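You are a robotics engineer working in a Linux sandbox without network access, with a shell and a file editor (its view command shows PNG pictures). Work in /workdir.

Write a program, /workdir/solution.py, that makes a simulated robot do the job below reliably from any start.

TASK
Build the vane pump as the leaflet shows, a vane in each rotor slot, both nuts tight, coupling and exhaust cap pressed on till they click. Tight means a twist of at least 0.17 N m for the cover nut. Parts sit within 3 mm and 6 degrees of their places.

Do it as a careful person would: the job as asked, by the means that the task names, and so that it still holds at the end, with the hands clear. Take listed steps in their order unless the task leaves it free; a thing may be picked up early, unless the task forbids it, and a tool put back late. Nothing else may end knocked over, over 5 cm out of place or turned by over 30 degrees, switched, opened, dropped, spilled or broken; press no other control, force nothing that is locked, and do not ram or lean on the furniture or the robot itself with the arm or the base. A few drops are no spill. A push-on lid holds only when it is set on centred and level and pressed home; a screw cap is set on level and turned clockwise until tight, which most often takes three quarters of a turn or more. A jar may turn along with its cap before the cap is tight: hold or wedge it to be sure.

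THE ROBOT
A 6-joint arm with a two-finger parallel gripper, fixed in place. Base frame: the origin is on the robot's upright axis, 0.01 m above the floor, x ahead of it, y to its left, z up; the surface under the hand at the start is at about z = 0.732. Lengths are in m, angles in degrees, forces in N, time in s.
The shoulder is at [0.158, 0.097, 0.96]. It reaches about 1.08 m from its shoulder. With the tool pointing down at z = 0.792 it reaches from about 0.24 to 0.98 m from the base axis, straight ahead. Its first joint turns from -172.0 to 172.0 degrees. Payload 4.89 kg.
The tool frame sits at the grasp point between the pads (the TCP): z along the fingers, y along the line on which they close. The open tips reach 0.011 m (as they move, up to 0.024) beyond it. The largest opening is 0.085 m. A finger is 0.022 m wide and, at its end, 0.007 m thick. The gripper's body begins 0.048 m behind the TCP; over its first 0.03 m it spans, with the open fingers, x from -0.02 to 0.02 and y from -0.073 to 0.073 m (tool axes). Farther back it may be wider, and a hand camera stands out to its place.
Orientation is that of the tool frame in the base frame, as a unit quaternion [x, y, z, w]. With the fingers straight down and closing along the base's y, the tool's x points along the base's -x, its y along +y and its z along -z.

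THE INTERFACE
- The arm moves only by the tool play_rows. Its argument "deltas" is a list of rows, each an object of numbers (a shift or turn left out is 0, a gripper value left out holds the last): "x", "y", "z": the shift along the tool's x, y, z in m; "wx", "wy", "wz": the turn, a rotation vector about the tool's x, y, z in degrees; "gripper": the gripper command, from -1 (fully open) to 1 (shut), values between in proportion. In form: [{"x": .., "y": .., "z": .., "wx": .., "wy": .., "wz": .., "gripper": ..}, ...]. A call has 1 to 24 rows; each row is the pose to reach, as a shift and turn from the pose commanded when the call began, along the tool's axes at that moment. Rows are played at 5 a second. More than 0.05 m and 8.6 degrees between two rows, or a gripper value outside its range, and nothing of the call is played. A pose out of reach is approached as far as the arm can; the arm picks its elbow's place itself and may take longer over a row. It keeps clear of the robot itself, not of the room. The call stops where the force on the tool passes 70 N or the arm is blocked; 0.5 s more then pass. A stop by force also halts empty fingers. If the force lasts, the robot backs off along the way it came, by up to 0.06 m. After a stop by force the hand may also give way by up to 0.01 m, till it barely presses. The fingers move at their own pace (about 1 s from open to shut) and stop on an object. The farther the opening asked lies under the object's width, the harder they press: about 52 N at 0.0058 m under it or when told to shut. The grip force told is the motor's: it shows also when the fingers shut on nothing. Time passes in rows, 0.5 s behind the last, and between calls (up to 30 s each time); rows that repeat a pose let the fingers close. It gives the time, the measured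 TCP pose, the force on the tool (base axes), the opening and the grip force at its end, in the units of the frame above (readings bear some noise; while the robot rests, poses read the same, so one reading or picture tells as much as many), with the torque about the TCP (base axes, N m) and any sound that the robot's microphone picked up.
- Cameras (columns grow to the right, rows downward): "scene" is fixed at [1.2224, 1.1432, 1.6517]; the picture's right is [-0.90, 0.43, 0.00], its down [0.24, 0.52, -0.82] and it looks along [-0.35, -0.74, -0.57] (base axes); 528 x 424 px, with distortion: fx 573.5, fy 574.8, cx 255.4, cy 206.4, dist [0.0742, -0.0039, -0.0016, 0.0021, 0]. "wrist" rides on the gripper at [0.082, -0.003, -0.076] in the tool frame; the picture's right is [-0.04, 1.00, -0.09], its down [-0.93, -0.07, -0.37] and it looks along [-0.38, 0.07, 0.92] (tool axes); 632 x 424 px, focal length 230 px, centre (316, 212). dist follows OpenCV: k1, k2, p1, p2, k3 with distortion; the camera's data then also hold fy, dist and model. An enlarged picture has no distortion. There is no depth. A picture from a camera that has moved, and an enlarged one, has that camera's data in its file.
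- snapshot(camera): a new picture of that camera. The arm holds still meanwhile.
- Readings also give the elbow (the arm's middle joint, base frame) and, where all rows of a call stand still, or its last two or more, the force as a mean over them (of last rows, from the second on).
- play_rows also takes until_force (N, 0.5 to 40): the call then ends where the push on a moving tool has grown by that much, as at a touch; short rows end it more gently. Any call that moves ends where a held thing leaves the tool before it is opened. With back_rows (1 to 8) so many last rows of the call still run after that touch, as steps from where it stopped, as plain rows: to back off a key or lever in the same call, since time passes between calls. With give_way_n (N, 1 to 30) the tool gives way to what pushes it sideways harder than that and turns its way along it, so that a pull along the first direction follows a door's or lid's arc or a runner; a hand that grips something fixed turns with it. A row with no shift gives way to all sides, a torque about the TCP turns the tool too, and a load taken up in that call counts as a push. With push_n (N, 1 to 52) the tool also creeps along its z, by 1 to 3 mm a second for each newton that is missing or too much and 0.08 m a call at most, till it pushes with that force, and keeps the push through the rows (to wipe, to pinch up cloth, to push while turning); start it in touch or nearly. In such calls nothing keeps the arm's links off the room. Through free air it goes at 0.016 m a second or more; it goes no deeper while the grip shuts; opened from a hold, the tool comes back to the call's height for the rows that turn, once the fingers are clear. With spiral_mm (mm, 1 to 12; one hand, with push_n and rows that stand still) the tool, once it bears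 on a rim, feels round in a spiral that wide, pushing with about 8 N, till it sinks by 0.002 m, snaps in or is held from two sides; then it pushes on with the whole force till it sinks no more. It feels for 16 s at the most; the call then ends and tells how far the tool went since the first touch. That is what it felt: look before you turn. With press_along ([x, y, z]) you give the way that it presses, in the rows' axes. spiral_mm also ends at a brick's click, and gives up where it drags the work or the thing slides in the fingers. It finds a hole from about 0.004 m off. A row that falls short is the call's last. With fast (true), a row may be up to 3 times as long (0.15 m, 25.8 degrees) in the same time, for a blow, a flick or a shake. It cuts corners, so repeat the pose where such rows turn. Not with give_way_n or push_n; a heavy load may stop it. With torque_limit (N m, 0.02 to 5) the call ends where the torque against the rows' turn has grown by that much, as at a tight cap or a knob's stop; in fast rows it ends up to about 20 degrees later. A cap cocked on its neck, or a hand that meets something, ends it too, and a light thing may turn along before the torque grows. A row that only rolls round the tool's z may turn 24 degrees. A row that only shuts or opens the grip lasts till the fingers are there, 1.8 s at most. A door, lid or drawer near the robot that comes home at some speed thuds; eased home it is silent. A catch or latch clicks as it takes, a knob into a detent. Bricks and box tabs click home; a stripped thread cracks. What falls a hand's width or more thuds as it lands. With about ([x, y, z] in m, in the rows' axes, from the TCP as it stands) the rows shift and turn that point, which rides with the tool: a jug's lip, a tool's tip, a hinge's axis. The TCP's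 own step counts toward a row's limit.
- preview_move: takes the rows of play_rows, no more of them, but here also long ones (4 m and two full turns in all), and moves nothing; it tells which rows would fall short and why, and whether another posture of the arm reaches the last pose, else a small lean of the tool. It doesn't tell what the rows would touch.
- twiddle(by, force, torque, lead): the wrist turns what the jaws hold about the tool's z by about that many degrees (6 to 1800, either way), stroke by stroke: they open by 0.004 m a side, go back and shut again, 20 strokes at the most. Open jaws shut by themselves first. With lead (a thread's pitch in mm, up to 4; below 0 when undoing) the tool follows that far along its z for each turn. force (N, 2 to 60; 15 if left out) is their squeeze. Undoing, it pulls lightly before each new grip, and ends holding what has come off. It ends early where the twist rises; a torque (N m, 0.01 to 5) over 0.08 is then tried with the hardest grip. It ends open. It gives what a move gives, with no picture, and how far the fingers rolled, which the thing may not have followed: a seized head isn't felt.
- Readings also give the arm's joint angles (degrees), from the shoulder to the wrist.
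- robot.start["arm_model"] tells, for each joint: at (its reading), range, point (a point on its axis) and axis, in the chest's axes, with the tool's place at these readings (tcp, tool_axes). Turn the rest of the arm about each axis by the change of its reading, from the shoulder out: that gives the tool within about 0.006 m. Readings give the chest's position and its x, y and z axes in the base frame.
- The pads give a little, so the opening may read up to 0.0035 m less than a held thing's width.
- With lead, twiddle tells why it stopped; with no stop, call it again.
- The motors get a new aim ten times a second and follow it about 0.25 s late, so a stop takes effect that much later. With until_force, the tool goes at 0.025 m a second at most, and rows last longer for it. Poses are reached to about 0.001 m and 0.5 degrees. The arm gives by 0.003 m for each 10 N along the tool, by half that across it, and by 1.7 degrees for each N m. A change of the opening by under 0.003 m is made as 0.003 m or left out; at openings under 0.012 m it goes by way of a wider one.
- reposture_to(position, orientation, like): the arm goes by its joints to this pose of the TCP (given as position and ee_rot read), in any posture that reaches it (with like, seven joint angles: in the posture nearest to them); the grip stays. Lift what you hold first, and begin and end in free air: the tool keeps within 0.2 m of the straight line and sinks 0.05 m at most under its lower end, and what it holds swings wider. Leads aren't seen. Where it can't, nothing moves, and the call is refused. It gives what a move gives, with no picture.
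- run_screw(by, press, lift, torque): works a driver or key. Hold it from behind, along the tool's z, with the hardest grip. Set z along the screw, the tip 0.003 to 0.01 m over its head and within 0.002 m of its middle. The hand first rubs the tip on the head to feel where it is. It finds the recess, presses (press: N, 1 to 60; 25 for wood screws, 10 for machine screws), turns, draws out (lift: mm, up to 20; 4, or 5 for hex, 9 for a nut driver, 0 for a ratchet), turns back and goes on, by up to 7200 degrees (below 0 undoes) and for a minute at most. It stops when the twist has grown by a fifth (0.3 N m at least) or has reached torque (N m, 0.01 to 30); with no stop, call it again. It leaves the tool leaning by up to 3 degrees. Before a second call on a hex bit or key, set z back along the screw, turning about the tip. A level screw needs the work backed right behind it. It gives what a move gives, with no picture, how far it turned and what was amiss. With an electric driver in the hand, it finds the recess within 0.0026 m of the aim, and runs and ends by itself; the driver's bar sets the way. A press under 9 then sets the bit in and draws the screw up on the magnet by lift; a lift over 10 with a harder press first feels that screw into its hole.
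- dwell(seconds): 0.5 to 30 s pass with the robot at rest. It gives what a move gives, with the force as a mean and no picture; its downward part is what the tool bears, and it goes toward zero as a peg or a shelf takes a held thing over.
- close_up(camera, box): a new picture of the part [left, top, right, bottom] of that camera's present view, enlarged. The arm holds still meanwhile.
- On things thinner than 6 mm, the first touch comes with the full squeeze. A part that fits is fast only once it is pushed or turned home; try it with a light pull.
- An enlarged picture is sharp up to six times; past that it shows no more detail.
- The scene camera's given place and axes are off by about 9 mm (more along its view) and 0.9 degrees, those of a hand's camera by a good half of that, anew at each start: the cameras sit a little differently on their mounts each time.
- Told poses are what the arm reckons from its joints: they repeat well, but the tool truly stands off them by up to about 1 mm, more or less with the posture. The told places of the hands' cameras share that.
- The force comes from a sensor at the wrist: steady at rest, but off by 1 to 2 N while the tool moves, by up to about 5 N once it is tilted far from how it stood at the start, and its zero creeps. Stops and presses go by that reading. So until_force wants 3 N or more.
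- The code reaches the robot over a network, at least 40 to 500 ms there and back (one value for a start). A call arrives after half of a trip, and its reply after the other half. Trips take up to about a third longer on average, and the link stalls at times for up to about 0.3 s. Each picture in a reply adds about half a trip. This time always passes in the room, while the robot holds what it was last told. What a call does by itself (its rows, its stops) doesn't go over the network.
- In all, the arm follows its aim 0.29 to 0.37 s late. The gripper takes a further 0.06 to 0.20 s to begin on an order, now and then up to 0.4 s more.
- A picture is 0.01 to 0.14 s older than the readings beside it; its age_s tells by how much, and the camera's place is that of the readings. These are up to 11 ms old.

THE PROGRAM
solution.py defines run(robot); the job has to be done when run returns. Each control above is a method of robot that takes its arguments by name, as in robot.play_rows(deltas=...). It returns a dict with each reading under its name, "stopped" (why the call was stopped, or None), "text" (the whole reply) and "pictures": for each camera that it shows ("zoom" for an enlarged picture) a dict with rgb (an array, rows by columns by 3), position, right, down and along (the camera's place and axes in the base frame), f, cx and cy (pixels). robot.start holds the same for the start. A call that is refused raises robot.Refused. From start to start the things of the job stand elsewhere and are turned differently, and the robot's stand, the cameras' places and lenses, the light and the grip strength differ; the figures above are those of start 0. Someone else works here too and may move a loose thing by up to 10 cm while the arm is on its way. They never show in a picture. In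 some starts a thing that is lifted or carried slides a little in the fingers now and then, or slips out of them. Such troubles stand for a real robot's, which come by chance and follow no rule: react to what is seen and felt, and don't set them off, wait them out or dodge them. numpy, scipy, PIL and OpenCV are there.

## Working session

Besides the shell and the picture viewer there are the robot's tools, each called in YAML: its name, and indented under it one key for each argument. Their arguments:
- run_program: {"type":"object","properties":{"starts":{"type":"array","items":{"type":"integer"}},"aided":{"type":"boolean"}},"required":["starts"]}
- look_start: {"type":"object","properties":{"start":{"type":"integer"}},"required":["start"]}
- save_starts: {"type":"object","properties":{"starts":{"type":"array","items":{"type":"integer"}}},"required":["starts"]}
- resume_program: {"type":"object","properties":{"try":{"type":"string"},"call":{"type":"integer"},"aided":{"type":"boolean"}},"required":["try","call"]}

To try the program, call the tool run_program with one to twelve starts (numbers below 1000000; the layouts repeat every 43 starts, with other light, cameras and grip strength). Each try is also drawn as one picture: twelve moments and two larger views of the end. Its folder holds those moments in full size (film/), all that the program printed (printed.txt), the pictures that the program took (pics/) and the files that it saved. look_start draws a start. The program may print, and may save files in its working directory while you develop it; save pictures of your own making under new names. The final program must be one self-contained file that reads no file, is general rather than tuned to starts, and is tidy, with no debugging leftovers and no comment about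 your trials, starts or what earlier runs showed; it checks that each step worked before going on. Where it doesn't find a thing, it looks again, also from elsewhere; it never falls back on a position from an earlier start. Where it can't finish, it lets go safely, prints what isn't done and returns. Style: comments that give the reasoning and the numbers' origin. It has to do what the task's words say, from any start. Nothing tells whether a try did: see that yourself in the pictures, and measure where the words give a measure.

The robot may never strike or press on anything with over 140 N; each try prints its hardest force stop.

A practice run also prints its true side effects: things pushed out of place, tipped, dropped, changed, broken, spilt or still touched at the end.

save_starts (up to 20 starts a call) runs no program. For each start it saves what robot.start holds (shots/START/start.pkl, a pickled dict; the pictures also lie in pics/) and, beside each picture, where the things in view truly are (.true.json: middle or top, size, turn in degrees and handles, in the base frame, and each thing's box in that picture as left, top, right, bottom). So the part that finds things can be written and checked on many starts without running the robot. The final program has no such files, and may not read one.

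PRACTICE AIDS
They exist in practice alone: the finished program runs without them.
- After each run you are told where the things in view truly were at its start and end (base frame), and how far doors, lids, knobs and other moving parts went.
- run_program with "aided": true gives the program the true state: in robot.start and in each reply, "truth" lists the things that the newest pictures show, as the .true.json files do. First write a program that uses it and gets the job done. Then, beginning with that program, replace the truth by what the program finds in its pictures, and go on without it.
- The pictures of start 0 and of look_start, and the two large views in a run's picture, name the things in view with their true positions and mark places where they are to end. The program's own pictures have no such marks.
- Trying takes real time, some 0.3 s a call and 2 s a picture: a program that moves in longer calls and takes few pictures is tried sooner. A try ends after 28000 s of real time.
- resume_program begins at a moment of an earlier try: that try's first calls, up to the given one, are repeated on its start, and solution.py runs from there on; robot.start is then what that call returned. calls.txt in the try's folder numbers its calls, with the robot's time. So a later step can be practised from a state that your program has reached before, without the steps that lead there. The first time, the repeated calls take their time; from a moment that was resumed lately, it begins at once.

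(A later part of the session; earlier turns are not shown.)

```bash
cd /workdir && cat dev/a_base.py dev/b_shapes.py
```

```text
"""Builds the vane pump of the leaflet.

The leaflet's steps: rotor on the square shaft, stator over the studs, four
vanes, cover, two nuts, coupling, then exhaust cap and inlet strainer.

Every place is measured with the hand camera, by fitting the edges of solid
models to enlarged pictures. The camera's mount is first calibrated on the
pump's base, which also gives the table's height and the size of this kit.
Lengths are in m and angles in degrees, unless a comment or MM says otherwise.
Poses are 4 x 4 matrices in the robot's base frame.
"""
import functools
import itertools
from collections import namedtuple

import cv2
import numpy as np
from scipy.optimize import least_squares
from scipy.spatial import ConvexHull
from scipy.spatial.transform import Rotation

MM = 0.001
UP = np.array([0.0, 0.0, 1.0])
inv, norm = np.linalg.inv, np.linalg.norm


class Trouble(Exception):
    """A step did not work; the text says what was seen or felt."""


class Lost(Trouble):
    """A part is no longer where it was: moved away, knocked over or dropped."""

    def __init__(self, text, place):
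        super().__init__(text)
        self.place = place


# ---------------------------------------------------------------- geometry

def unit(v):
    return v / np.maximum(norm(v, axis=-1, keepdims=True), 1e-12)


def wrap(angle, period=360):
    return (angle + period / 2) % period - period / 2


def bearing(v):
    return np.degrees(np.arctan2(v[1], v[0]))


def toward(angle):
    return np.array([np.cos(np.radians(angle)), np.sin(np.radians(angle)), 0.0])


def angle_between(a, b):
    return np.degrees(np.arctan2(norm(np.cross(a, b)), np.dot(a, b)))


def turn(vector):
    return Rotation.from_rotvec(vector, degrees=True).as_matrix()


def turn_vector(R):
    return Rotation.from_matrix(R).as_rotvec(degrees=True)


def swing(a, b):
    """The shortest turn that takes direction a to direction b, as a vector."""
    return unit(np.cross(a, b)) * angle_between(a, b)


def pose(p=(0, 0, 0), R=np.eye(3)):
    T = np.eye(4)
    T[:3, :3], T[:3, 3] = R, p
    return T


def level(p, yaw=0.0):
    return pose(p, turn(UP * yaw))


def yaw_of(T):
    return bearing(T[:3, 0])


def shifted(T, by):
    return pose(T[:3, 3] + by, T[:3, :3])


def turned(T, vector, about):
    R = turn(vector)
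    return pose(about + R @ (T[:3, 3] - about), R @ T[:3, :3])


def apply(T, points):
    return np.asarray(points, float) @ T[:3, :3].T + T[:3, 3]


# ------------------------------------------------------------------ models

class Solid:
    """A convex body, by its corners and its bounding planes."""

    def __init__(self, corners, planes=None):
        self.corners = np.asarray(corners, float)
        if planes is None:
            planes = np.unique(ConvexHull(self.corners).equations.round(6), axis=0)
        self.planes = planes
        self.middle, self.top = self.corners.mean(0), self.corners[:, 2].max()
        self.radius = norm(self.corners - self.middle, axis=1).max()

    def at(self, T):
        return Solid(apply(T, self.corners), self.planes @ inv(T))

    def gap(self, points):
        """A lower bound of each point's distance; negative inside."""
        return (points @ self.planes[:, :3].T + self.planes[:, 3]).max(1)

    def hides(self, eye, points):
        """Which sight lines cross the body. It is shrunk by 0.15 mm so that its own surface shows."""
        start = self.planes[:, :3] @ eye + self.planes[:, 3] + 0.15 * MM
        rate = (points - eye) @ self.planes[:, :3].T + 1e-15
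        t = -start / rate
        return np.where(rate < 0, t, 0).max(1) < np.where(rate > 0, t, 1).min(1)


def ring(radius, z, x=0.0, y=0.0, sides=32, start=0.0):
    a = np.radians(start + np.arange(sides) * 360 / sides)
    return np.c_[x + radius * np.cos(a), y + radius * np.sin(a), np.full(sides, z)]


def rectangle(half_x, half_y, z, x=0.0, y=0.0):
    return np.array([[x + i * half_x, y + j * half_y, z] for i, j in ((-1, -1), (1, -1), (1, 1), (-1, 1))])


def drum(radius, foot, top, x=0.0, y=0.0, chamfer=0.0):
    levels = [(radius, foot + chamfer), (radius, top - chamfer)]
    if chamfer:
        levels += [(radius - chamfer, foot), (radius - chamfer, top)]
    return np.vstack([ring(r, z, x, y) for r, z in levels])


def block(half_x, half_y, foot, top, x=0.0, y=0.0):
    return np.vstack([rectangle(half_x, half_y, z, x, y) for z in (foot, top)])


def flange(z):
    """The outline that stator and cover share."""
    points = np.vstack([ring(27.9, z, sides=48), ring(10.6, z, x=STUD_X), ring(10.6, z, x=-STUD_X)])
    return points[ConvexHull(points[:, :2]).vertices]


def rotor_face(z):
    """The rotor's end face: four arcs with a slot between each two."""
    slot = [[18.2, -2.25, z], [7.5, -2.25, z], [7.5, 2.25, z], [18.2, 2.25, z]]
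    quarter = np.vstack([slot, ring(18.35, z)[1:8]])
    return np.vstack([quarter @ turn(UP * a).T for a in (0, 90, 180, 270)])


def along_loop(loop, spacing):
    """Evenly spaced points on a closed line (12 at least), and its direction at each."""
    steps = np.roll(loop, -1, 0) - loop
    ends = np.r_[0, np.cumsum(norm(steps, axis=1))]
    count = max(12, int(ends[-1] / spacing))
    at = (np.arange(count) + 0.5) * ends[-1] / count
    k = np.searchsorted(ends, at) - 1
    directions = unit(steps)[k]
    return loop[k] + directions * (at - ends[k])[:, None], directions


class Shape:
    """A thing's model, given in mm: convex solids, sharp lines on them, and spots of known colour."""

    def __init__(self, scale, solids, lines, spots=(), spacing=1.5, silhouette=True):
        k = scale * MM
        self.solids = [Solid(corners * k) for corners in solids]
        self.spacing, self.silhouette = spacing * k, silhouette
        self.lines = [along_loop(loop * k, self.spacing) for loop in lines]
        self.spots = [(colour, points * k) for colour, points in spots]
        self.corners = np.vstack([solid.corners for solid in self.solids])
        self.outline = np.vstack([self.corners] + [points for points, _ in self.lines])
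        self.height = self.corners[:, 2].max()
        self.radius = norm(self.corners[:, :2], axis=1).max()
        self.middle = UP * self.height / 2

    def at(self, T):
        return [solid.at(T) for solid in self.solids]

    def resting(self, R, xy, floor):
        """The pose with axes R in which it lies on a floor, its middle over xy."""
        x, y = np.asarray(xy[:2]) - (R @ self.middle)[:2]
        return pose([x, y, floor - (self.corners @ R[2]).min()], R)

    def edges(self, view, T, blockers=()):
        """Points on the edges that the view should show, and the edges' directions."""
        solids = self.at(T)
        lines = [(apply(T, points), directions @ T[:3, :3].T) for points, directions in self.lines]
        for solid in solids if self.silhouette else ():
            hull = cv2.convexHull(view.project(solid.corners).astype(np.float32), returnPoints=False)
            lines.append(along_loop(solid.corners[hull[:, 0]], self.spacing))
        points, directions = map(np.vstack, zip(*lines))
        seen = view.sees(points, solids + list(blockers))
        return points[seen], directions[seen]


# The kit's dimensions in mm at scale 1, triangulated from close-ups. All its
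# parts share one scale. The pump's frame: origin on the table under the middle
# of the blue plate, y from the label side to the two ports, z up.
DECK = 40.7                     # the machined top that rotor and stator stand on
STUD_X, STUD_Y, STUD_TOP = 39.6, -23.1, 84.0
SHAFT_Y, SHAFT_TOP = -19.8, 97.5
SQUARE_YAW = 45.0               # the shaft's flats against the plate's sides
PORT_X, PORT_Y = 33.0, 38.5     # exhaust nipple at +x, inlet at -x
NIPPLE_TOP, INLET_TOP = 64.0, 63.2
PLATE_X, PLATE_Y = 80.0, 72.0
BOLTS = rectangle(71.5, 62.7, 11.4)
HOLDER_FLOOR = 7.7              # the vanes stand this high, in or beside their pockets


def pump_shape(scale):
    solids = [block(PLATE_X, PLATE_Y, 0, 7.5), block(56, 58.3, 7.5, 37), block(53.9, 56.1, 37, DECK),
              drum(2.75, DECK, STUD_TOP, STUD_X, STUD_Y, 0.8), drum(2.75, DECK, STUD_TOP, -STUD_X, STUD_Y, 0.8),
              drum(5.6, DECK, 67, 0, SHAFT_Y), drum(3.85, DECK, SHAFT_TOP, 0, SHAFT_Y, 1.45),
              drum(11, DECK, 51.5, PORT_X, PORT_Y), drum(5.5, DECK, NIPPLE_TOP, PORT_X, PORT_Y, 1.1),
              drum(10.5, DECK, 60, -PORT_X, PORT_Y), drum(14.3, 60, INLET_TOP, -PORT_X, PORT_Y)]
    lines = [ring(5.1, z, x, y, sides=6, start=30) for x, y, z in BOLTS]
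    lines += [rectangle(53.9, 56.1, DECK), ring(2.4, SHAFT_TOP, 0, SHAFT_Y),
              ring(1.95, STUD_TOP, STUD_X, STUD_Y), ring(1.95, STUD_TOP, -STUD_X, STUD_Y),
              ring(4.4, NIPPLE_TOP, PORT_X, PORT_Y),
              ring(14.15, INLET_TOP, -PORT_X, PORT_Y), ring(7.8, INLET_TOP, -PORT_X, PORT_Y)]
    return Shape(scale, solids, lines, spacing=3.0, silhouette=False)


def part_shapes(scale):
    """The loose things, each upright on z = 0 as it goes on the pump."""
    boss = SHAFT_Y - STUD_Y     # the rotor runs off-centre, so the cover fits one way round only
    pockets = (-49.5, -16.5, 16.5, 49.5)

    def stud_holes(z):
        return [ring(3.2, z, x) for x in (STUD_X, -STUD_X)]

    def dots(*rings):
        return np.vstack([ring(*r, sides=8, start=22.5) for r in rings])

    return {
        "rotor": Shape(scale, [drum(19.2, 0, 27.2, chamfer=0.85)],
                       [line for z in (0, 27.2) for line in (rotor_face(z), rectangle(4.5, 4.5, z))],
                       [("grey", dots((14, 27.2), (14, 0), (19.2, 14))), ("dark", dots((2, 27.2), (2, 0)))]),
        "stator": Shape(scale, [np.vstack([flange(0), flange(27.5)])],
                        [line for z in (0, 27.5) for line in [flange(z), ring(23.1, z, sides=48)] + stud_holes(z)],
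                        [("grey", dots(*[r for z in (0, 27.5) for r in ((25.5, z), (7, z, STUD_X), (7, z, -STUD_X))]))],
                        spacing=3.0),
        "cover": Shape(scale, [np.vstack([flange(0), flange(7.7)]), drum(12.4, 7.7, 16.5, 0, boss)],
                       stud_holes(0) + stud_holes(7.7) + [ring(4.4, z, 0, boss) for z in (0, 16.5)],
                       [("blue", dots(*[r for z in (0, 7.7) for r in ((22, z), (7, z, STUD_X), (7, z, -STUD_X))]))],
                       spacing=2.5),
        "vane": Shape(scale, [block(5.75, 1.95, 0, 27)], [rectangle(5.75, 1.95, z) for z in (0, 27)],
                      [("brown", np.vstack([block(3, 0.5, 0, 27), block(3, 1.95, 7, 20), block(5.75, 0.5, 12, 22)]))],
                      spacing=1.0),
        "nut": Shape(scale, [drum(12.1, 7, 19.3, chamfer=0.9), drum(7, 0, 7)],
                     [ring(11.1, 19.3), ring(3.1, 19.3), ring(3.1, 0)],
                     [("brass", dots((7.5, 19.3), (9.5, 7), (12.1, 13))), ("dark", dots((1, 19.3), (1, 0)))]),
        "coupling": Shape(scale, [drum(13.0, 0, 23.1, chamfer=0.4)], [ring(8.85, 22.6)],
                          [("brown", dots((3, 23.1), (9, 0), (13, 9))), ("dark", dots((11, 23.1), (13, 21)))]),
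        "cap": Shape(scale, [drum(10.55, 0, 20.3, chamfer=1.1)], [],
                     [("red", dots((3, 20.3), (7.5, 20.3), (8, 0), (10.55, 10))), ("dark", dots((2, 0)))]),
        "strainer": Shape(scale, [drum(11.5, 13.2, 22, chamfer=0.6), drum(7.1, 0, 13.2)], [ring(6.8, 21.5)],
                          [("green", dots((9, 22), (9, 13.2), (11.5, 17.5))), ("dark", dots((3, 22), (7.1, 6)))]),
        "holder": Shape(scale, [block(69, 19.2, 0, HOLDER_FLOOR)] + [block(5.5, 9.5, 7, 16.3, x) for x in pockets],
                        [rectangle(2.5, 6.5, 16.3, x) for x in pockets],
                        [("grey", np.vstack([rectangle(x, 14, HOLDER_FLOOR) for x in (8, 33, 62)]))], spacing=4.0),
    }
```

```bash
cd /workdir && cat dev/c_vision.py
```

```text
# ------------------------------------------------------------------ vision

class View:
    """A picture with its pinhole camera. Without rgb it is only a camera."""

    def __init__(self, T, f, centre, size, rgb=None):
        self.pose = self.told = T
        self.f, self.centre, self.size = f, np.asarray(centre, float), np.asarray(size)
        self.table = None
        if rgb is not None:
            self.image = cv2.GaussianBlur(np.asarray(rgb, np.float32), (0, 0), 0.8)     # against grain

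    @classmethod
    def of(cls, picture, mount_error=np.eye(4)):
        u, _, vt = np.linalg.svd(np.stack([picture["right"], picture["down"], picture["along"]], 1))
        # cx and cy count from the picture's corner, array indices from the first pixel's middle.
        view = cls(pose(picture["position"], u @ vt), picture["f"], [picture["cx"] - 0.5, picture["cy"] - 0.5],
                   np.shape(picture["rgb"])[1::-1], picture["rgb"])
        view.pose = view.told @ mount_error
        return view

    @property
    def eye(self):
        return self.pose[:3, 3]

    def project(self, points):
        q = (np.asarray(points) - self.eye) @ self.pose[:3, :3]
        return q[..., :2] / np.maximum(q[..., 2:], 1e-3) * self.f + self.centre

    def ray(self, pixel):
        return self.pose[:3, :3] @ np.r_[(pixel - self.centre) / self.f, 1]

    def pixel_size(self, point):
        return max((point - self.eye) @ self.pose[:3, 2], 0.02) / self.f

    def sees(self, points, blockers=()):
        uv = self.project(points)
        seen = ((uv > 2) & (uv < self.size - 3)).all(-1)
        sight = unit(points - self.eye)
        for solid in blockers:
            near = seen & (norm(np.cross(sight, solid.middle - self.eye), axis=-1) < solid.radius)
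            if near.any():
                seen[near] = ~solid.hides(self.eye, points[near])
        return seen

    def sample(self, uv):
        uv = np.clip(uv, -1, self.size).astype(np.float32)
        return cv2.remap(self.image, uv[..., 0], uv[..., 1], cv2.INTER_LINEAR, borderMode=cv2.BORDER_REPLICATE)

    def plan(self, T, half, step):
        """The picture laid on the xy plane of T (columns along x, rows along y), and each cell's point."""
        nx, ny = np.round(np.broadcast_to(half, 2) / step)
        x, y = np.meshgrid(np.arange(-nx, nx + 1) * step, np.arange(-ny, ny + 1) * step)
        points = apply(T, np.stack([x, y, 0 * x], -1))
        return self.sample(self.project(points)), points

    def colours(self, rgb):
        """How far pixels of this picture are of each part's colour, from 0 to 1.

        White balance and exposure change from picture to picture, so colours are taken
        relative to the table's, as log ratios. The limits lie between the parts' clusters.
        """
        if self.table is None:
            pixels = self.image[::5, ::5].copy()
            hue, saturation, value = cv2.split(cv2.cvtColor(pixels, cv2.COLOR_RGB2HSV))
            tan = (hue > 15) & (hue < 100) & (saturation > 0.2) & (saturation < 0.62) & (value > 0.7 * value.mean())
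            self.table = np.median(pixels[tan], 0) if tan.mean() > 0.08 else np.median(value) * np.array([1, 0.9, 0.68])
        r, g, b = np.moveaxis(np.log((rgb + 6) / (self.table + 6)), -1, 0)
        red, blue, light = r - g, b - g, rgb.max(-1) / self.table.max()
        lit = ramp(light, 0.08, 0.16)
        return {"blue": ramp(red, -0.3, -0.5) * ramp(blue, 0.45, 0.7) * lit,
                "green": ramp(red, -0.25, -0.5) * ramp(blue, 0.4, 0.2) * lit,
                "grey": ramp(red, -0.5, -0.35) * ramp(red, 0.15, 0.03) * ramp(blue, 0.02, 0.12) * lit,
                "brass": ramp(red, -0.3, -0.15) * ramp(red, 0.55, 0.35) * ramp(blue, -0.2, -0.4) * lit,
                "brown": ramp(red, 0.2, 0.4) * ramp(red, 1.5, 1.15) * lit,
                "red": ramp(red, 0.7, 1.0) * lit,
                "dark": ramp(light, 0.55, 0.35),
                "table": ramp(np.abs(red), 0.2, 0.1) * ramp(np.abs(blue + 0.05), 0.17, 0.07) * lit}

    def match_edges(self, points, directions, reach):
        """Looks up to reach pixels across each model edge for a like-directed edge in the picture.

        Returns the pixels found, the edges' normals and which were found.
        """
        uv = self.project(points)
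        along = unit(self.project(points + directions * 1e-4) - uv)
        normal = along[:, ::-1] * [1, -1]
        steps = np.arange(-reach - 2, reach + 3)
        line = uv[:, None] + normal[:, None] * steps[:, None]
        before, after = self.sample(line - along[:, None]), self.sample(line + along[:, None])
        profile = (before + after) / 2
        across = norm(profile[:, 2:] - profile[:, :-2], axis=2)
        sideways = norm(after - before, axis=2)[:, 2:-2]
        left, here, right = across[:, :-2], across[:, 1:-1], across[:, 2:]
        # Grain leaves steps of about 4 grey levels after smoothing.
        peak = (here >= left) & (here >= right) & (here > 9) & (here > 1.5 * sideways)
        merit = peak * np.sqrt(here) * np.exp(-0.5 * (steps[2:-2] / reach) ** 2)
        k = np.arange(len(uv)), merit.argmax(1)
        fraction = 0.5 * (left[k] - right[k]) / np.minimum(left[k] - 2 * here[k] + right[k], -1e-6)
        offset = steps[k[1] + 2] + np.clip(fraction, -1, 1)
        return uv + normal * offset[:, None], normal, peak[k]


def ramp(value, zero, one):
    return np.clip((value - zero) / (one - zero), 0, 1)


def blueness(rgb):
    """From 0 for the table, under any colour cast, to 1 for the pump's plate."""
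    return ramp((rgb[..., 2] - rgb[..., 0]) / (rgb[..., 2] + rgb[..., 0] + 20), 0.05, 0.35)


def find_plate(view, around, half, step, yaws, scales=(1.0,)):
    """The best match of the blue rim that shows round the pump's body: (score, middle, yaw, scale)."""
    best = (-1.0, around, 0.0, 1.0)
    for yaw in yaws:
        image, points = view.plan(level(around, yaw), half, step)
        blue = blueness(image) * view.sees(points)
        for scale in scales:
            mm = np.abs(np.arange(-int(0.1 / step), int(0.1 / step) + 1)) * step / scale / MM
            outside = np.maximum(mm[None] - PLATE_X, mm[:, None] - PLATE_Y)
            rim, table, deck = (outside < 0) & (outside > -14), (outside > 0) & (outside < 14), outside < -40
            kernel = rim / rim.sum() - table / table.sum() - deck / deck.sum()
            score = cv2.filter2D(blue, -1, kernel, borderType=cv2.BORDER_CONSTANT)
            k = np.unravel_index(score.argmax(), score.shape)
            if score[k] > best[0]:
                best = (score[k], points[k], yaw, scale)
    return best


def find_bolt(view, around):
    """The pixel of a pale 10 mm bolt head on the blue plate within 14 mm of a point, or None."""
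    step = 0.4 * MM
    image, points = view.plan(level(around), 0.022, step)
    red = image[..., 0]
    mm = np.hypot(*np.mgrid[-20:21, -20:21]) * step / MM
    head, plate = mm < 4, (mm > 6) & (mm < 7.5)
    surround = (cv2.dilate(red, plate.astype(np.uint8)) + cv2.filter2D(red, -1, plate / plate.sum())) / 2
    contrast = cv2.filter2D(red, -1, head / head.sum()) - surround
    contrast[(norm(points - around, axis=2) > 0.014) | ~view.sees(points)] = 0
    k = np.unravel_index(contrast.argmax(), contrast.shape)
    return view.project(points[k]) if contrast[k] > 25 else None


def calibrate(views, pump, scale):
    """Solves the camera's mount error, the pump's pose and the kit's scale from views of the bare pump.

    The bolt heads give a first solution, all sharp edges the final one.
    Returns those three and the share of edge points that fit within a pixel.
    """
    def unpack(x):
        error = pose(x[:3] * MM, turn(x[3:6]))
        for view in views:
            view.pose = view.told @ error
        return error, pump @ level(x[6:9] * MM, x[9]), scale + x[10] / 100

    def bolt_misses(x):
        _, T, s = unpack(x)
        return np.concatenate([view.project(apply(T, bolt * s)) - uv for view, bolt, uv in bolts] + [x / 20])

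    def edge_misses(x):
        _, T, s = unpack(x)
        return np.concatenate([((view.project(apply(T, points * s)) - uv) * normal).sum(1)[found]
                               for view, points, uv, normal, found in matches])

    bolts = [(view, bolt, find_bolt(view, apply(pump, bolt * scale))) for view in views for bolt in BOLTS * MM]
    bolts = [bolt for bolt in bolts if bolt[2] is not None]
    x = np.zeros(11)
    for pixels in (10.0, 1.0):
        x = least_squares(bolt_misses, x, loss="cauchy", f_scale=pixels).x
    for reach in (6, 4, 3, 2):
        _, T, s = unpack(x)
        shape, matches = pump_shape(s), []
        for view in views:
            points, directions = shape.edges(view, T)
            if len(points):
                matches.append((view, apply(inv(T), points) / s, *view.match_edges(points, directions, reach)))
        x = least_squares(edge_misses, x, loss="cauchy", f_scale=0.6, max_nfev=15).x
    return (*unpack(x), (np.abs(edge_misses(x)) < 1).sum() / sum(len(match[1]) for match in matches))


def fit(views, shape, T, spread, reach, blockers=(), axes=np.eye(3)):
    """Moves a model till its edges lie on those of the views. Returns its pose and the share that do.

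    spread: how far it may be off T along and about the given axes (3 in mm, 3 in degrees).
    reach: how far from its edges the search begins.
    """
    spread = np.asarray(spread, float) + 1e-4
    middle, start, x, share = apply(T, shape.middle), T, np.zeros(6), 0.0
    for narrowing in (1, 1, 0.7, 0.5, 0.35, 0.25, 0.15, 0.1, 0.1):
        normal_matrix, pull, on_edge = np.diag(spread ** -2), -x / spread ** 2, [False]
        for view in views:
            points, directions = shape.edges(view, T, blockers)
            if len(points) < 6:
                continue
            pixel = view.pixel_size(middle)
            pixels = int(max(2, reach * narrowing / pixel))
            uv, normal, found = view.match_edges(points, directions, pixels)
            here = view.project(points)
            miss = ((uv - here) * normal).sum(1)
            per_mm = np.stack([((view.project(points + 0.01 * MM * axis) - here) * normal).sum(1) / 0.01
                               for axis in axes.T], 1)
            lever = (points - apply(T, shape.middle)) @ axes / MM
            J = np.c_[per_mm, np.radians(np.cross(lever, per_mm))]
            # Neighbouring points err together, so each counts as good to 3 pixels only.
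            weight = found / (1 + (miss / (0.35 * pixels)) ** 2) / 3 ** 2
            normal_matrix += J.T @ (J * weight[:, None])
            pull += J.T @ (weight * miss)
            on_edge += list(found & (np.abs(miss) < max(1.2, 0.25 * MM / pixel)))
        x += np.linalg.solve(normal_matrix, pull)
        T, share = shifted(turned(start, axes @ x[3:], middle), axes @ x[:3] * MM), np.mean(on_edge)
    return T, share


def colour_match(view, shape, T, blockers=()):
    """How far the model's visible spots have their colours: the mean of its worst and its main colour."""
    solids, shares = shape.at(T) + list(blockers), []
    for colour, points in shape.spots:
        points = apply(T, points)
        points = points[view.sees(points, solids)]
        if len(points):
            shares.append(view.colours(view.sample(view.project(points)[None]))[colour].mean())
    return (shares[0] + min(shares)) / 2 if shares else 0.0


def slide(view, shape, starts, half, blockers=()):
    """Slides the model level from each start pose, up to half each way, over edge and colour maps.

    Returns (score, pose) of each start's best place, best first.
    """
    top = apply(starts[0], shape.middle)
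    top[2] = apply(starts[0], shape.corners)[:, 2].max()
    step = max(0.7 * view.pixel_size(top), shape.radius / 25)
    image, cells = view.plan(level(top), half + shape.radius + 1.5 * shape.height, step)
    image = cv2.GaussianBlur(image, (0, 0), 0.8)
    gy, gx = np.gradient(image, axis=(0, 1))
    slopes = np.stack([norm(gx * np.sin(a) - gy * np.cos(a), axis=2) for a in np.radians(np.arange(8) * 22.5)])
    # Near 1 on an edge that runs along each of 8 directions, whatever its contrast.
    edge_maps = np.maximum(slopes - np.roll(slopes, 4, 0), 0) / (slopes + 8)
    colour_maps = view.colours(image)
    n = int(half / step)

    def mean_over(maps, points):
        corners = np.clip(np.round((on_plane(points) - cells[0, 0, :2]) / step) - n, 0, len(image) - 2 * n - 1)
        return sum(m[j:j + 2 * n + 1, i:i + 2 * n + 1] for m, (i, j) in zip(maps, corners.astype(int))) / len(points)

    def on_plane(points):
        sight = points - view.eye
        return view.eye[:2] + sight[:, :2] * (top[2] - view.eye[2]) / sight[:, 2:]

    results = []
    for T in starts:
        points, directions = shape.edges(view, T, blockers)
        solids, shares = shape.at(T) + list(blockers), []
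        for colour, spots in shape.spots:
            spots = apply(T, spots)
            spots = spots[view.sees(spots, solids)]
            if len(spots):
                shares.append(mean_over(itertools.repeat(colour_maps[colour]), spots))
        if len(points) < 8 or not shares:
            continue
        kinds = np.round(bearing((on_plane(points + directions * MM) - on_plane(points)).T) / 22.5).astype(int) % 8
        score = mean_over([edge_maps[k] for k in kinds], points) * (0.2 + shares[0] + np.min(shares, 0))
        j, i = np.unravel_index(score.argmax(), score.shape)
        results.append((score[j, i], shifted(T, np.array([i - n, j - n, 0]) * step)))
    return sorted(results, key=lambda result: -result[0])


def locate(view, shape, starts, half, blockers=()):
    """The best resting pose near the starts, as (quality from 0 to 1, pose)."""
    best = (0.0, starts[0])
    for _, T in slide(view, shape, starts, half, blockers)[:3]:
        T, share = fit([view], shape, T, (2, 2, 0, 0, 0, 5), max(1.5 * MM, shape.radius / 20), blockers)
        quality = share * colour_match(view, shape, T, blockers)
        if quality > best[0]:
            best = (quality, T)
    return best


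def find_leaflet(view, pump, side):
    """A tent-shaped solid round the leaflet stand on one side (+1 or -1 along the pump's x).

    The stands' near edges run roughly along x behind the pump. Such an edge is the
    first long straight line at which the table's colour gives way to white card.
    """
    step, best = 2 * MM, (-1.0,)
    for yaw in range(-20, 21):
        frame = pump @ level([side * 0.26, 0.14, 0.002], yaw)
        image, cells = view.plan(frame, (0.34, 0.11), step)
        image = cv2.GaussianBlur(image, (0, 0), 1.0)
        paleness = np.log((2 * image[..., 2] + 12) / (image[..., 0] + image[..., 1] + 12))
        edge = ramp(paleness[4:] - paleness[:-4], 0.02, 0.12) * view.sees(cells[2:-2])
        middle = edge.shape[1] // 2
        score = edge[:, middle - 60:middle + 60].mean(1) * np.linspace(1, 0.7, len(edge))
        row = score.argmax()
        if score[row] > best[0]:
            best = (score[row], frame, cells[row + 2], edge[max(row - 1, 0):row + 2].max(0))
    score, frame, line, edge = best
    if score < 0.2:
        return None
    # Its ends: where the running sum of edge against no edge is lowest and highest.
    total = np.cumsum(edge - 0.25)
    (left, y, _), (right, _, _) = apply(inv(frame), line[[total[:middle].argmin(), middle + total[middle:].argmax()]])
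    # A stand is 0.39 to 0.46 long, up to 0.21 deep and 0.29 high, its ridge over the middle.
    missing = max(0.0, 0.38 - (right - left)) + 0.005
    return Solid([[x, y + dy, z] for x in (left - missing, right + missing)
                  for dy, z in ((0, -0.002), (0.1, 0.29), (0.21, -0.002))]).at(frame)
```

```bash
cd /workdir && cat dev/d_arm.py
```

```text
# --------------------------------------------------------------------- arm

SHOULDER = np.array([0.06, 0.0, 0.96])      # where the first two axes meet; link lengths from arm_model
UPPER_ARM, FOREARM = 0.425, 0.392
LONGEST_STRETCH = UPPER_ARM + FOREARM - 0.008
FULL_OPENING = 0.085


def tool_axes(heading, lean=(0, 0, 0)):
    """Fingers down with the camera's side toward the heading, then leaned by a turn vector."""
    return turn(lean) @ turn(UP * heading) @ np.diag([1.0, -1.0, -1.0])


def heading_and_lean(T):
    lean = swing(-UP, T[:3, 2])
    return bearing(turn(-lean) @ T[:3, 0]), lean


class Posture:
    """The arm's elbow-up inverse kinematics for a tool pose."""

    def __init__(self, T):
        wrist = T[:3, 3] - 0.242 * T[:3, 2] - SHOULDER
        self.pan = bearing(wrist) - np.degrees(np.arcsin(min(1.0, 0.1333 / norm(wrist[:2]))))
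        left = toward(self.pan + 90)
        outward = unit(np.cross(T[:3, 2], left))
        end = wrist - 0.0997 * outward - 0.1333 * left
        self.roll = bearing([-outward @ T[:3, 0], outward @ T[:3, 1]])
        self.stretch = norm(end)
        along = (self.stretch ** 2 + UPPER_ARM ** 2 - FOREARM ** 2) / (2 * self.stretch)
        elbow = unit(end) * along + np.cross(unit(end), left) * np.sqrt(max(UPPER_ARM ** 2 - along ** 2, 0))
        self.links = SHOULDER + np.vstack([np.linspace(wrist, end + 0.1333 * left, 3),
                                           end + 0.07 * left, np.linspace(end, elbow, 8)])
        # The last joint stops at 175 degrees, and the robot's body stands behind the shoulder.
        self.possible = self.stretch <= LONGEST_STRETCH and abs(self.roll) < 171 and elbow @ toward(self.pan) > -0.07


def within_reach(T):
    """The pose, drawn toward the robot as far as it takes."""
    while Posture(T).stretch > LONGEST_STRETCH:
        T = shifted(T, -0.005 * toward(bearing(T[:3, 3] - SHOULDER)))
    return T


def tip_reach(opening):
    """How far the fingertips lie beyond the TCP: they swing on 57 mm links, from 11 to 24 mm."""
    return np.sqrt(0.057 ** 2 - (opening / 2 - 0.006) ** 2) - 0.0327


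class Hand:
    """The gripper at one opening in mm, as boxes in the tool frame, measured in pictures of it."""

    def __init__(self, opening):
        tip = tip_reach(opening * MM) / MM
        # Corners, spacing of the test points, and the gap that they like to keep, in mm.
        boxes = [(block(half, thick / 2, tip - upper, tip - lower, 0, side * (opening + thick) / 2), spacing, gap)
                 for half, thick, lower, upper, spacing, gap in
                 ((11, 6.7, 0, 38, 2.5, 2.5), (7.5, 12.5, 5.5, 38, 2.5, 2.5), (14, 30, 38, 70, 5, 6))
                 for side in (-1, 1)]
        boxes += [(block(19, 74, -90, -48), 12, 15), (block(36, 36, -290, -90), 18, 20),     # knuckles, body
                  (block(13, 20, -118, -80, -45), 10, 15), (block(35, 14, -115, -78, 66), 10, 15)]   # plug, camera
        skins = [self.skin(corners, spacing) for corners, spacing, _ in boxes]
        self.points = np.vstack(skins) * MM
        self.gaps = np.repeat([gap for *_, gap in boxes], [len(skin) for skin in skins]) * MM
        self.solids = [Solid(corners * MM) for corners, *_ in boxes[:7]]    # those that the camera sees

    @staticmethod
    def skin(corners, spacing):
        low, high = corners.min(0), corners.max(0)
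        ticks = [np.linspace(a, b, int(np.ceil((b - a) / spacing)) + 1) for a, b in zip(low, high)]
        grid = np.stack(np.meshgrid(*ticks), -1).reshape(-1, 3)
        return grid[((grid == low) | (grid == high)).any(1)]

    @staticmethod
    @functools.lru_cache(maxsize=None)
    def in_half_mm(count):
        return Hand(count / 2)

    @staticmethod
    def at(opening):
        return Hand.in_half_mm(round(2 * opening / MM))


class Arm:
    """The robot's controls and latest readings, and the part in its fingers."""

    def __init__(self, robot):
        self.robot, self.sounds = robot, []
        self.note(robot.start)
        self.lens = View.of(robot.start["pictures"]["wrist"])
        self.mount, self.mount_error = inv(self.pose) @ self.lens.told, np.eye(4)
        self.held = None        # a Thing, with its pose in the tool frame

    def note(self, reply):
        self.aim = self.pose = pose(reply["position"], Rotation.from_quat(reply["ee_rot"]).as_matrix())
        self.opening, self.moment = reply["grip_width"], np.array(reply["moment"])
        self.sounds += [line for line in reply["text"].splitlines() if line.startswith("heard")]
        return reply

    def play(self, poses, opening=None, **options):
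        """Plays tool poses as rows. Returns whether a stop that was asked for ended the call."""
        rows = []
        for T in poses:
            step = inv(self.aim) @ T
            rows.append(dict(zip(("x", "y", "z", "wx", "wy", "wz"),
                                 np.r_[step[:3, 3], turn_vector(step[:3, :3])].round(6).tolist())))
            if opening is not None:
                rows[-1]["gripper"] = float(np.clip(1 - 2 * opening / FULL_OPENING, -1, 1))
        reply = self.note(self.robot.play_rows(deltas=rows, **options))
        stopped = reply["stopped"] or ""
        if self.held and ("left the tool" in stopped or self.opening < 2 * MM):
            held, self.held = self.held, None
            raise Lost(f"the {held.kind} slipped out of the fingers", apply(self.pose, held.middle))
        if stopped and "as was asked" not in stopped:
            raise Trouble(stopped)
        # Rows count from the commanded pose. The arm scatters round that by 0.3 mm, so a
        # small miss corrects the estimate of it by a third only.
        miss = self.pose[:3, 3] - poses[-1][:3, 3]
        if not stopped and norm(miss) < 1.5 * MM:
            skew = turn_vector(self.pose[:3, :3] @ poses[-1][:3, :3].T)
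            self.aim = pose(poses[-1][:3, 3] + miss / 3, turn(skew / 3) @ poses[-1][:3, :3])
        if "out of reach" in reply["text"] and norm(miss) > 3 * MM:
            raise Trouble("the arm fell short of a pose")
        return bool(stopped)

    @staticmethod
    def line(start, goal, step):
        """Poses along a straight line, turning the way round that the last joint's range allows."""
        (heading, lean), (last_heading, last_lean) = heading_and_lean(start), heading_and_lean(goal)
        a, b = Posture(start), Posture(goal)
        by_joints = (b.pan - a.pan) - (b.roll - a.roll)
        spin = by_joints + wrap(last_heading - heading - by_joints)
        way = goal[:3, 3] - start[:3, 3]
        rows = int(max(norm(way) / step, (abs(spin) + norm(last_lean - lean)) / 8)) + 1
        return [pose(start[:3, 3] + way * t, tool_axes(heading + spin * t, lean + (last_lean - lean) * t))
                for t in [*np.arange(1, rows) / rows, 1 - 0.3 / rows, 1, 1]]    # eased out

    def move(self, goal, opening=None, step=0.035, **options):
        while True:
            poses = self.line(self.aim, goal, step)
            touched = self.play(poses[:24], opening, **options)
            if touched or len(poses) <= 24:
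                return touched

    def feel(self, goal, force):
        """Goes slowly toward a pose. Returns whether it met that force on the way."""
        return self.move(goal, step=4 * MM, until_force=force)

    def settle(self, goal):
        """Comes down on a pose in short steps, which takes the sideways miss to about 0.3 mm."""
        for above in (3, 2, 1, 0):
            self.move(shifted(goal, UP * above * MM), step=0.01)
            if norm((self.pose - goal)[:2, 3]) < 0.3 * MM:
                break

    def grip(self, opening):
        self.play([self.aim], opening)

    def camera(self, T):
        return View(T @ self.mount @ self.mount_error, self.lens.f, self.lens.centre, self.lens.size)

    def snapshot(self):
        return View.of(self.robot.snapshot(camera="wrist")["pictures"]["wrist"], self.mount_error)

    def close_up(self, points):
        """The largest enlargement, up to the sharp six times, that shows these points."""
        size = self.lens.size
        uv = np.clip(self.camera(self.pose).project(points), 0, size)
        half = np.clip((np.ptp(uv, axis=0) / size).max(), 1 / 6, 1) * size / 2
        middle = np.clip((uv.min(0) + uv.max(0)) / 2, half, size - half)
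        box = np.round(np.r_[middle - half, middle + half]).astype(int).tolist()
        return View.of(self.robot.close_up(camera="wrist", box=box)["pictures"]["zoom"], self.mount_error)

    def solids(self, T=None):
        return [solid.at(self.pose if T is None else T) for solid in Hand.at(self.opening).solids]
```

```bash
cd /workdir && cat dev/e_bench.py
```

```text
# ------------------------------------------------------------------- bench

# What the kit holds: how many, the period of a thing's looks about its axis (0: round),
# and the turns from upright in which it may lie after a fall.
SIDE, UPSIDE_DOWN = (90, 0, 0), (180, 0, 0)
Kind = namedtuple("Kind", "count period falls")
KINDS = {"cover": Kind(1, 360, [UPSIDE_DOWN]), "stator": Kind(1, 180, []), "holder": Kind(1, 180, []),
         "rotor": Kind(1, 90, [SIDE]), "strainer": Kind(1, 0, [SIDE, (72, 0, 0), UPSIDE_DOWN]),
         "nut": Kind(2, 0, [SIDE, UPSIDE_DOWN]), "coupling": Kind(1, 0, [SIDE, UPSIDE_DOWN]),
         "cap": Kind(1, 0, [SIDE, UPSIDE_DOWN]), "vane": Kind(4, 180, [SIDE, (0, 90, 0)])}
OVERVIEW = 0.44         # a camera this high keeps the hand above the leaflet stands


class Thing:
    def __init__(self, kind, shape, T, quality=1.0):
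        self.kind, self.shape, self.quality = kind, shape, quality
        self.put(T)

    def put(self, T):
        self.pose, self.solids, self.middle = T, self.shape.at(T), apply(T, self.shape.middle)
        self.foot = apply(T, self.shape.corners)[:, 2].min()

    def covers(self, point):
        return any(solid.gap(point[None])[0] < 2 * MM for solid in self.solids)


def around(point, radius):
    """Points on a ball, to frame a picture with."""
    return point + np.vstack([np.roll(ring(radius, 0, sides=12), k, 1) for k in range(3)])


def blank(image, view, solids):
    for solid in solids:
        hull = cv2.convexHull(np.clip(view.project(solid.corners), -9999, 9999).round().astype(np.int32))
        cv2.fillConvexPoly(image, hull, 0)
        cv2.polylines(image, [hull], True, 0, 3)


def table_top(like_table):
    """A mask of the table with all that is on it: the convex hull of the large patches of its colour."""
    patches = cv2.morphologyEx(np.uint8(cv2.blur(like_table, (3, 3)) > 0.5), cv2.MORPH_OPEN, np.ones((7, 7)))
    outlines = [outline for outline in cv2.findContours(patches, cv2.RETR_EXTERNAL, cv2.CHAIN_APPROX_SIMPLE)[0]
                if cv2.contourArea(outline) > 0.03 * patches.size]
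    if not outlines:
        return np.ones_like(patches)
    return cv2.fillConvexPoly(np.zeros_like(patches), cv2.convexHull(np.vstack(outlines)), 1)


class Bench:
    """What stands on the table, as far as it has been seen, and the arm's ways among it."""

    def __init__(self, arm):
        self.arm = arm
        self.loose, self.fitted, self.leaflets = [], [], []
        self.base = self.shapes = self.scale = self.table = self.front = self.spots = None

    def solids(self, but=None):
        return self.leaflets + [solid for thing in [self.base] + self.fitted + self.loose if thing is not but
                                for solid in thing.solids]

    def supports(self):
        """The broad solids with a flat top that a thing can lie on."""
        return [solid for thing in [self.base] + self.fitted + self.of_kind("holder")
                for solid in thing.solids if solid.radius > 0.04]

    def floor_at(self, point):
        return max([solid.top for solid in self.supports() if solid.gap(np.array([[*point[:2], solid.top - MM]])) < 0],
                   default=self.table)

    def floors_near(self, point):
        """The heights that a thing may lie at, given that edges are known to some millimetres only."""
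        return sorted({self.floor_at(p) for p in point + ring(6 * MM, 0, sides=6)})

    def of_kind(self, kind):
        return [thing for thing in self.loose if thing.kind == kind]

    def missing(self, kind):
        return KINDS[kind].count - sum(thing.kind == kind for thing in self.loose + self.fitted)

    # ---- moving

    def room(self, T, opening, but=None, margin=0.0, load=None):
        """The tightest gap round hand, arm and load, as a share of what each likes to keep (1 at most)."""
        posture, hand = Posture(T), Hand.at(opening)
        if not posture.possible:
            return -1.0
        extra = np.zeros((0, 3)) if load is None else apply(load.pose, load.shape.outline)
        points = np.vstack([apply(T, np.vstack([hand.points, extra])), posture.links])
        radii = np.r_[np.zeros(len(points) - len(posture.links)), np.full(len(posture.links), 0.06)]
        liked = np.maximum(np.r_[hand.gaps, np.zeros(len(extra)), np.full(len(posture.links), 0.02)], margin)
        # The table's height is known to 0.3 mm, so fingertips may come close to it.
        least = min(1.0, ((points[:, 2] - radii - self.table + 1.8 * MM) / liked).min())
        for solid in self.solids(but):
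            near = np.flatnonzero(points[:, 2] - radii - liked < solid.top)
            near = near[norm(points[near] - solid.middle, axis=1) < solid.radius + radii[near] + liked[near]]
            if len(near):
                least = min(least, ((solid.gap(points[near]) - radii[near]) / liked[near]).min())
            if least < 0:
                break
        return least

    def travel(self, goal, opening=None):
        """Goes up, across and down, as high as it takes to pass everything by 12 mm."""
        arm = self.arm
        widths = [arm.opening] if opening is None else [arm.opening, opening]
        for height in self.table + np.arange(0.06, 0.43, 0.03):
            a, b = (within_reach(shifted(T, UP * max(0.0, height - T[2, 3]))) for T in (arm.aim, goal))
            if all(self.room(T, width, margin=0.012, load=arm.held) >= 1
                   for T in [a] + arm.line(a, b, 0.015)[-2::-1] for width in widths):
                if norm((a - arm.aim)[:3, 3]) > MM:
                    arm.move(a)
                arm.move(b, opening)
                if norm((b - goal)[:3, 3]) > MM:
                    arm.move(goal)
                return
        raise Trouble("there is no clear way for the arm")

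    def look_down(self, point, radius, height, heading=None):
        """Brings the camera as nearly over a point as the arm's reach and the room allow."""
        arm, choices = self.arm, []
        rim = point + np.vstack([ring(radius, 0, sides=12), ring(radius / 3, 0, sides=6)])
        for spin, lean, back in itertools.product(range(-150, 181, 30), (0, 20, 40), (0.1, 0.2, 0.3)):
            side = (self.front if heading is None else heading) + spin
            R = tool_axes(side, -lean * toward(bearing(point) + 90))
            # The camera is tilted toward the fingers, so it sees more from a little way back.
            T = within_reach(pose(point + height * (UP + back * toward(side)) - R @ arm.mount[:3, 3], R))
            camera = arm.camera(T)
            hidden = 1 - camera.sees(rim, arm.solids(T)).mean()
            choices.append((8 * hidden + angle_between(camera.eye - point, UP) / 20 + abs(spin) / 120 + lean / 40, T))
        for _, T in sorted(choices, key=lambda choice: choice[0]):
            if self.room(T, arm.opening, margin=0.012) >= 1:
                return self.travel(T)
        raise Trouble("the camera can't be brought over the place")

    # ---- finding

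    def spot_pump(self, aim, direction):
        """Looks for the blue plate from high up. Returns its rough pose, or None."""
        arm, height = self.arm, aim[2] + 0.4
        arm.move(within_reach(shifted(arm.aim, UP * (height - arm.aim[2, 3]))), FULL_OPENING)
        arm.move(pose(0.6 * toward(direction) + height * UP, tool_axes(direction + 180, -15 * toward(direction + 90))))
        _, middle, yaw, _ = find_plate(arm.snapshot(), aim, 0.5, 4 * MM, range(0, 180, 6))
        R = tool_axes(bearing(middle) + 180)
        over = within_reach(pose(middle + OVERVIEW * UP - R @ arm.mount[:3, 3], R))
        if not Posture(over).possible:
            return None
        arm.move(over)
        view = arm.close_up(middle + ring(0.13, 0))
        yaws = [yaw + quarter + fine for quarter in (0, 90) for fine in np.arange(-7.5, 8, 1.5)]
        score, middle, yaw, _ = find_plate(view, middle, 0.14, MM, yaws, (0.95, 0.975, 1, 1.025, 1.05))
        if score < 0.2:
            return None
        # The plate looks the same both ways round; the brass nipple tells which.
        nipple = pose(np.array([PORT_X, PORT_Y, 48]) * MM)
        return max((level(middle, yaw), level(middle, yaw + 180)),
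                   key=lambda T: view.colours(view.plan(T @ nipple, 8 * MM, MM)[0])["brass"].mean())

    def find_pump(self):
        """Finds the pump's base, and calibrates the hand camera on it."""
        arm, scene = self.arm, self.arm.robot.start["pictures"]["scene"]
        # The fixed camera is aimed at the work. The task's rough table height serves as a first guess.
        eye, along = np.array(scene["position"]), np.array(scene["along"])
        aim = eye + along * (0.74 - eye[2]) / along[2]
        for aside in (0, 25, -25, 50, -50):
            rough = self.spot_pump(aim, bearing(aim) + aside)
            if rough is None:
                continue
            views = []
            # Turns, heights and leans all differ, so that each of the mount's six errors shows.
            for spin, height, lean in ((0, 0.16, (0, 0)), (-80, 0.16, (0, 0)), (-80, 0.06, (0, 0)), (0, 0.06, (0, 0)),
                                       (80, 0.06, (0, 0)), (80, 0.16, (0, 0)), (0, 0.09, (-20, 0)),
                                       (0, 0.09, (0, 20)), (0, 0.09, (0, -20)), (0, 0.09, (20, 0))):
                R = tool_axes(yaw_of(rough) - 90 + spin, rough[:3, :2] @ lean)
                T = within_reach(pose(apply(rough, [0, -0.03, 0.08]) - R[:, 2] * height, R))
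                if Posture(T).possible:
                    arm.move(T)
                    views.append(arm.close_up(apply(rough, np.vstack([block(86, 78, 0, 15), [0, -20, 105]]) * MM)))
            error, T, scale, share = calibrate(views, rough, 1.0)
            if share > 0.5:
                arm.mount_error, self.scale, self.shapes = error, scale, part_shapes(scale)
                self.base, self.table, self.front = Thing("base", pump_shape(scale), T), T[2, 3], yaw_of(T) - 90
                return
        raise Trouble("the pump's base was not found")

    def survey(self):
        """Looks over the whole work area: the leaflet stands, the parts and the free table between them."""
        for side in (-1, 0, 1):
            point = apply(self.base.pose, [0.3 * side - 0.03, -0.05, 0])
            self.look_down(point, 0.2, OVERVIEW)
            leaflet = find_leaflet(self.arm.snapshot(), self.base.pose, side) if side else None
            self.leaflets += [leaflet] if leaflet else []
            self.scan(point, 0.2)
        # What lies between things that stand on the table is table too.
        stood = np.vstack([apply(thing.pose, thing.shape.corners) for thing in self.loose + [self.base]])
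        sides = ConvexHull(stood[:, :2]).equations
        ticks = np.arange(-0.5, 0.5, 0.02)
        grid = apply(self.base.pose, list(itertools.product(ticks, ticks, [3 * MM])))
        self.spots = grid[(grid[:, :2] @ sides[:, :2].T + sides[:, 2]).max(1) < -0.02]

    def search(self, kind, near=None):
        """Looks for a part: first where it was lost, then over the table, then again from other sides."""
        places = [] if near is None else [(np.r_[near[:2], self.table], 0.15, 0.34, None)]
        places += [(apply(self.base.pose, [x, y, 0]), 0.2, OVERVIEW, self.front + spin)
                   for y, spin, xs in ((-0.05, 0, (0.3, 0, -0.35)), (0.08, 90, (-0.45, -0.15, 0.1, 0.38)),
                                       (-0.17, -90, (0.38, 0.1, -0.15, -0.45))) for x in xs]
        known = len(self.of_kind(kind))
        for point, radius, height, heading in places:
            self.look_down(point, radius, height, heading)
            self.scan(point, radius)
            if len(self.of_kind(kind)) > known:
                return True
        return False

    def scan(self, point, radius):
        """Brings the list of loose things up to date round a point that the camera is over."""
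        view = self.arm.close_up(point + rectangle(radius, radius, 0) @ self.base.pose[:3, :3].T)
        cover = self.arm.solids() + self.leaflets
        for thing in list(self.loose):
            if (view.sees(around(thing.middle, 0.01), cover + self.base.solids).all()
                    and colour_match(view, thing.shape, thing.pose, self.solids(thing)) < 0.15):
                self.loose.remove(thing)
        maps = view.colours(view.image)
        on_table = table_top(maps["table"])
        for kind in KINDS:
            shape, colour = self.shapes[kind], self.shapes[kind].spots[0][0]
            alike = {"blue": self.base.solids, "grey": self.base.solids, "brass": self.base.solids[7:9]}
            blobs = np.float32(maps[colour] * on_table)
            blank(blobs, view, cover + alike.get(colour, []))
            size = int(1.8 * shape.radius / view.pixel_size(point)) | 1
            for _ in range(KINDS[kind].count + 3):
                if self.missing(kind) <= 0 and all(thing.quality > 0.6 for thing in self.of_kind(kind)):
                    break
                blank(blobs, view, [solid for thing in self.loose + self.fitted for solid in thing.solids
                                    if thing.kind == kind or thing.quality > 0.5
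                                    and (solid.radius < 0.04 and thing.kind != "holder" or colour == "grey")])
                # A patch of the part's colour and size stands out from what is round it.
                peaks = cv2.blur(blobs, (size, size)) - cv2.blur(blobs, (2 * size + 1, 2 * size + 1)) * 1.5
                row, column = np.unravel_index(peaks.argmax(), peaks.shape)
                if peaks[row, column] < 0.06:
                    break
                if not self.admit(self.examine(kind, view.eye, view.ray([column, row]))):
                    cv2.circle(blobs, (int(column), int(row)), int(0.6 * size), 0, -1)

    def examine(self, kind, eye, ray):
        """Enlarges what lies along a sight line, and fits a part there in each way that it can rest."""
        shape, (_, period, falls) = self.shapes[kind], KINDS[kind]
        step = np.degrees(min(0.25, 3.5 * MM / shape.radius))
        upright = [turn(UP * yaw) for yaw in np.arange(0, max(period, 1), step)]
        fallen = [[turn(UP * yaw) @ turn(fall) for yaw in np.arange(0, 360 if period or fall != UPSIDE_DOWN else 1, step)]
                  for fall in falls]
        half, best = 5 * MM + shape.radius / 2, None
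        for floor in {self.table} | {solid.top for solid in self.supports()}:
            point = eye + ray * (floor + shape.height / 2 - eye[2]) / ray[2]
            if floor not in self.floors_near(point):
                continue
            view = self.arm.close_up(around(point, half + max(shape.radius, shape.height)))
            blockers = self.arm.solids() + self.solids()
            for axes in [upright] + fallen:
                starts = [shape.resting(R, point, floor) for R in axes]
                quality, T = locate(view, shape, starts, half, [b for b in blockers if b.gap(point[None])[0] > 0])
                # The less likely readings, fallen or at a doubtful height, have to fit clearly better.
                quality *= 0.85 ** ((axes is not upright) + 2 * (self.floor_at(apply(T, shape.middle)) != floor))
                if best is None or quality > best.quality:
                    best = Thing(kind, shape, T, quality)
        return best

    def admit(self, thing):
        """Lists a find, unless better ones explain the same place or make up the kit's count."""
        if thing is None or thing.quality < 0.3:
            return False
        rivals = [other for other in self.loose + self.fitted
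                  if (other.covers(thing.middle) or thing.covers(other.middle))
                  and (other.kind == "holder") == (thing.kind == "holder")]
        if self.missing(thing.kind) <= 0 and not any(other.kind == thing.kind for other in rivals):
            rivals.append(min(self.of_kind(thing.kind), key=lambda other: other.quality))
        if any(other.quality >= thing.quality for other in rivals):
            return False
        self.loose = [other for other in self.loose if other not in rivals] + [thing]
        self.loose = [other for other in self.loose       # nothing stands inside the holder
                      if other.kind == "holder" or other.foot > min(self.floors_near(other.middle)) - MM]
        return thing in self.loose

    def measure(self, thing):
        """Measures a part and its neighbours anew from close by, just before the fingers go round it."""
        near = [other for other in self.loose if norm(other.middle - thing.middle) < 0.03 and other.kind != "holder"]
        view = self.arm.close_up(np.vstack([around(other.middle, 6 * MM + max(other.shape.radius, 0.014))
                                            for other in near]))
        for other in near:
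            blockers = self.arm.solids() + self.solids(other)
            quality, T = max((locate(view, other.shape, [shifted(other.pose, UP * (floor - other.foot))], 5 * MM, blockers)
                              for floor in self.floors_near(other.middle)), key=lambda found: found[0])
            if quality > 0.25:
                other.put(T)
            elif other is thing:
                self.loose.remove(thing)
                raise Lost(f"the {thing.kind} is not where it was seen", thing.middle)
```

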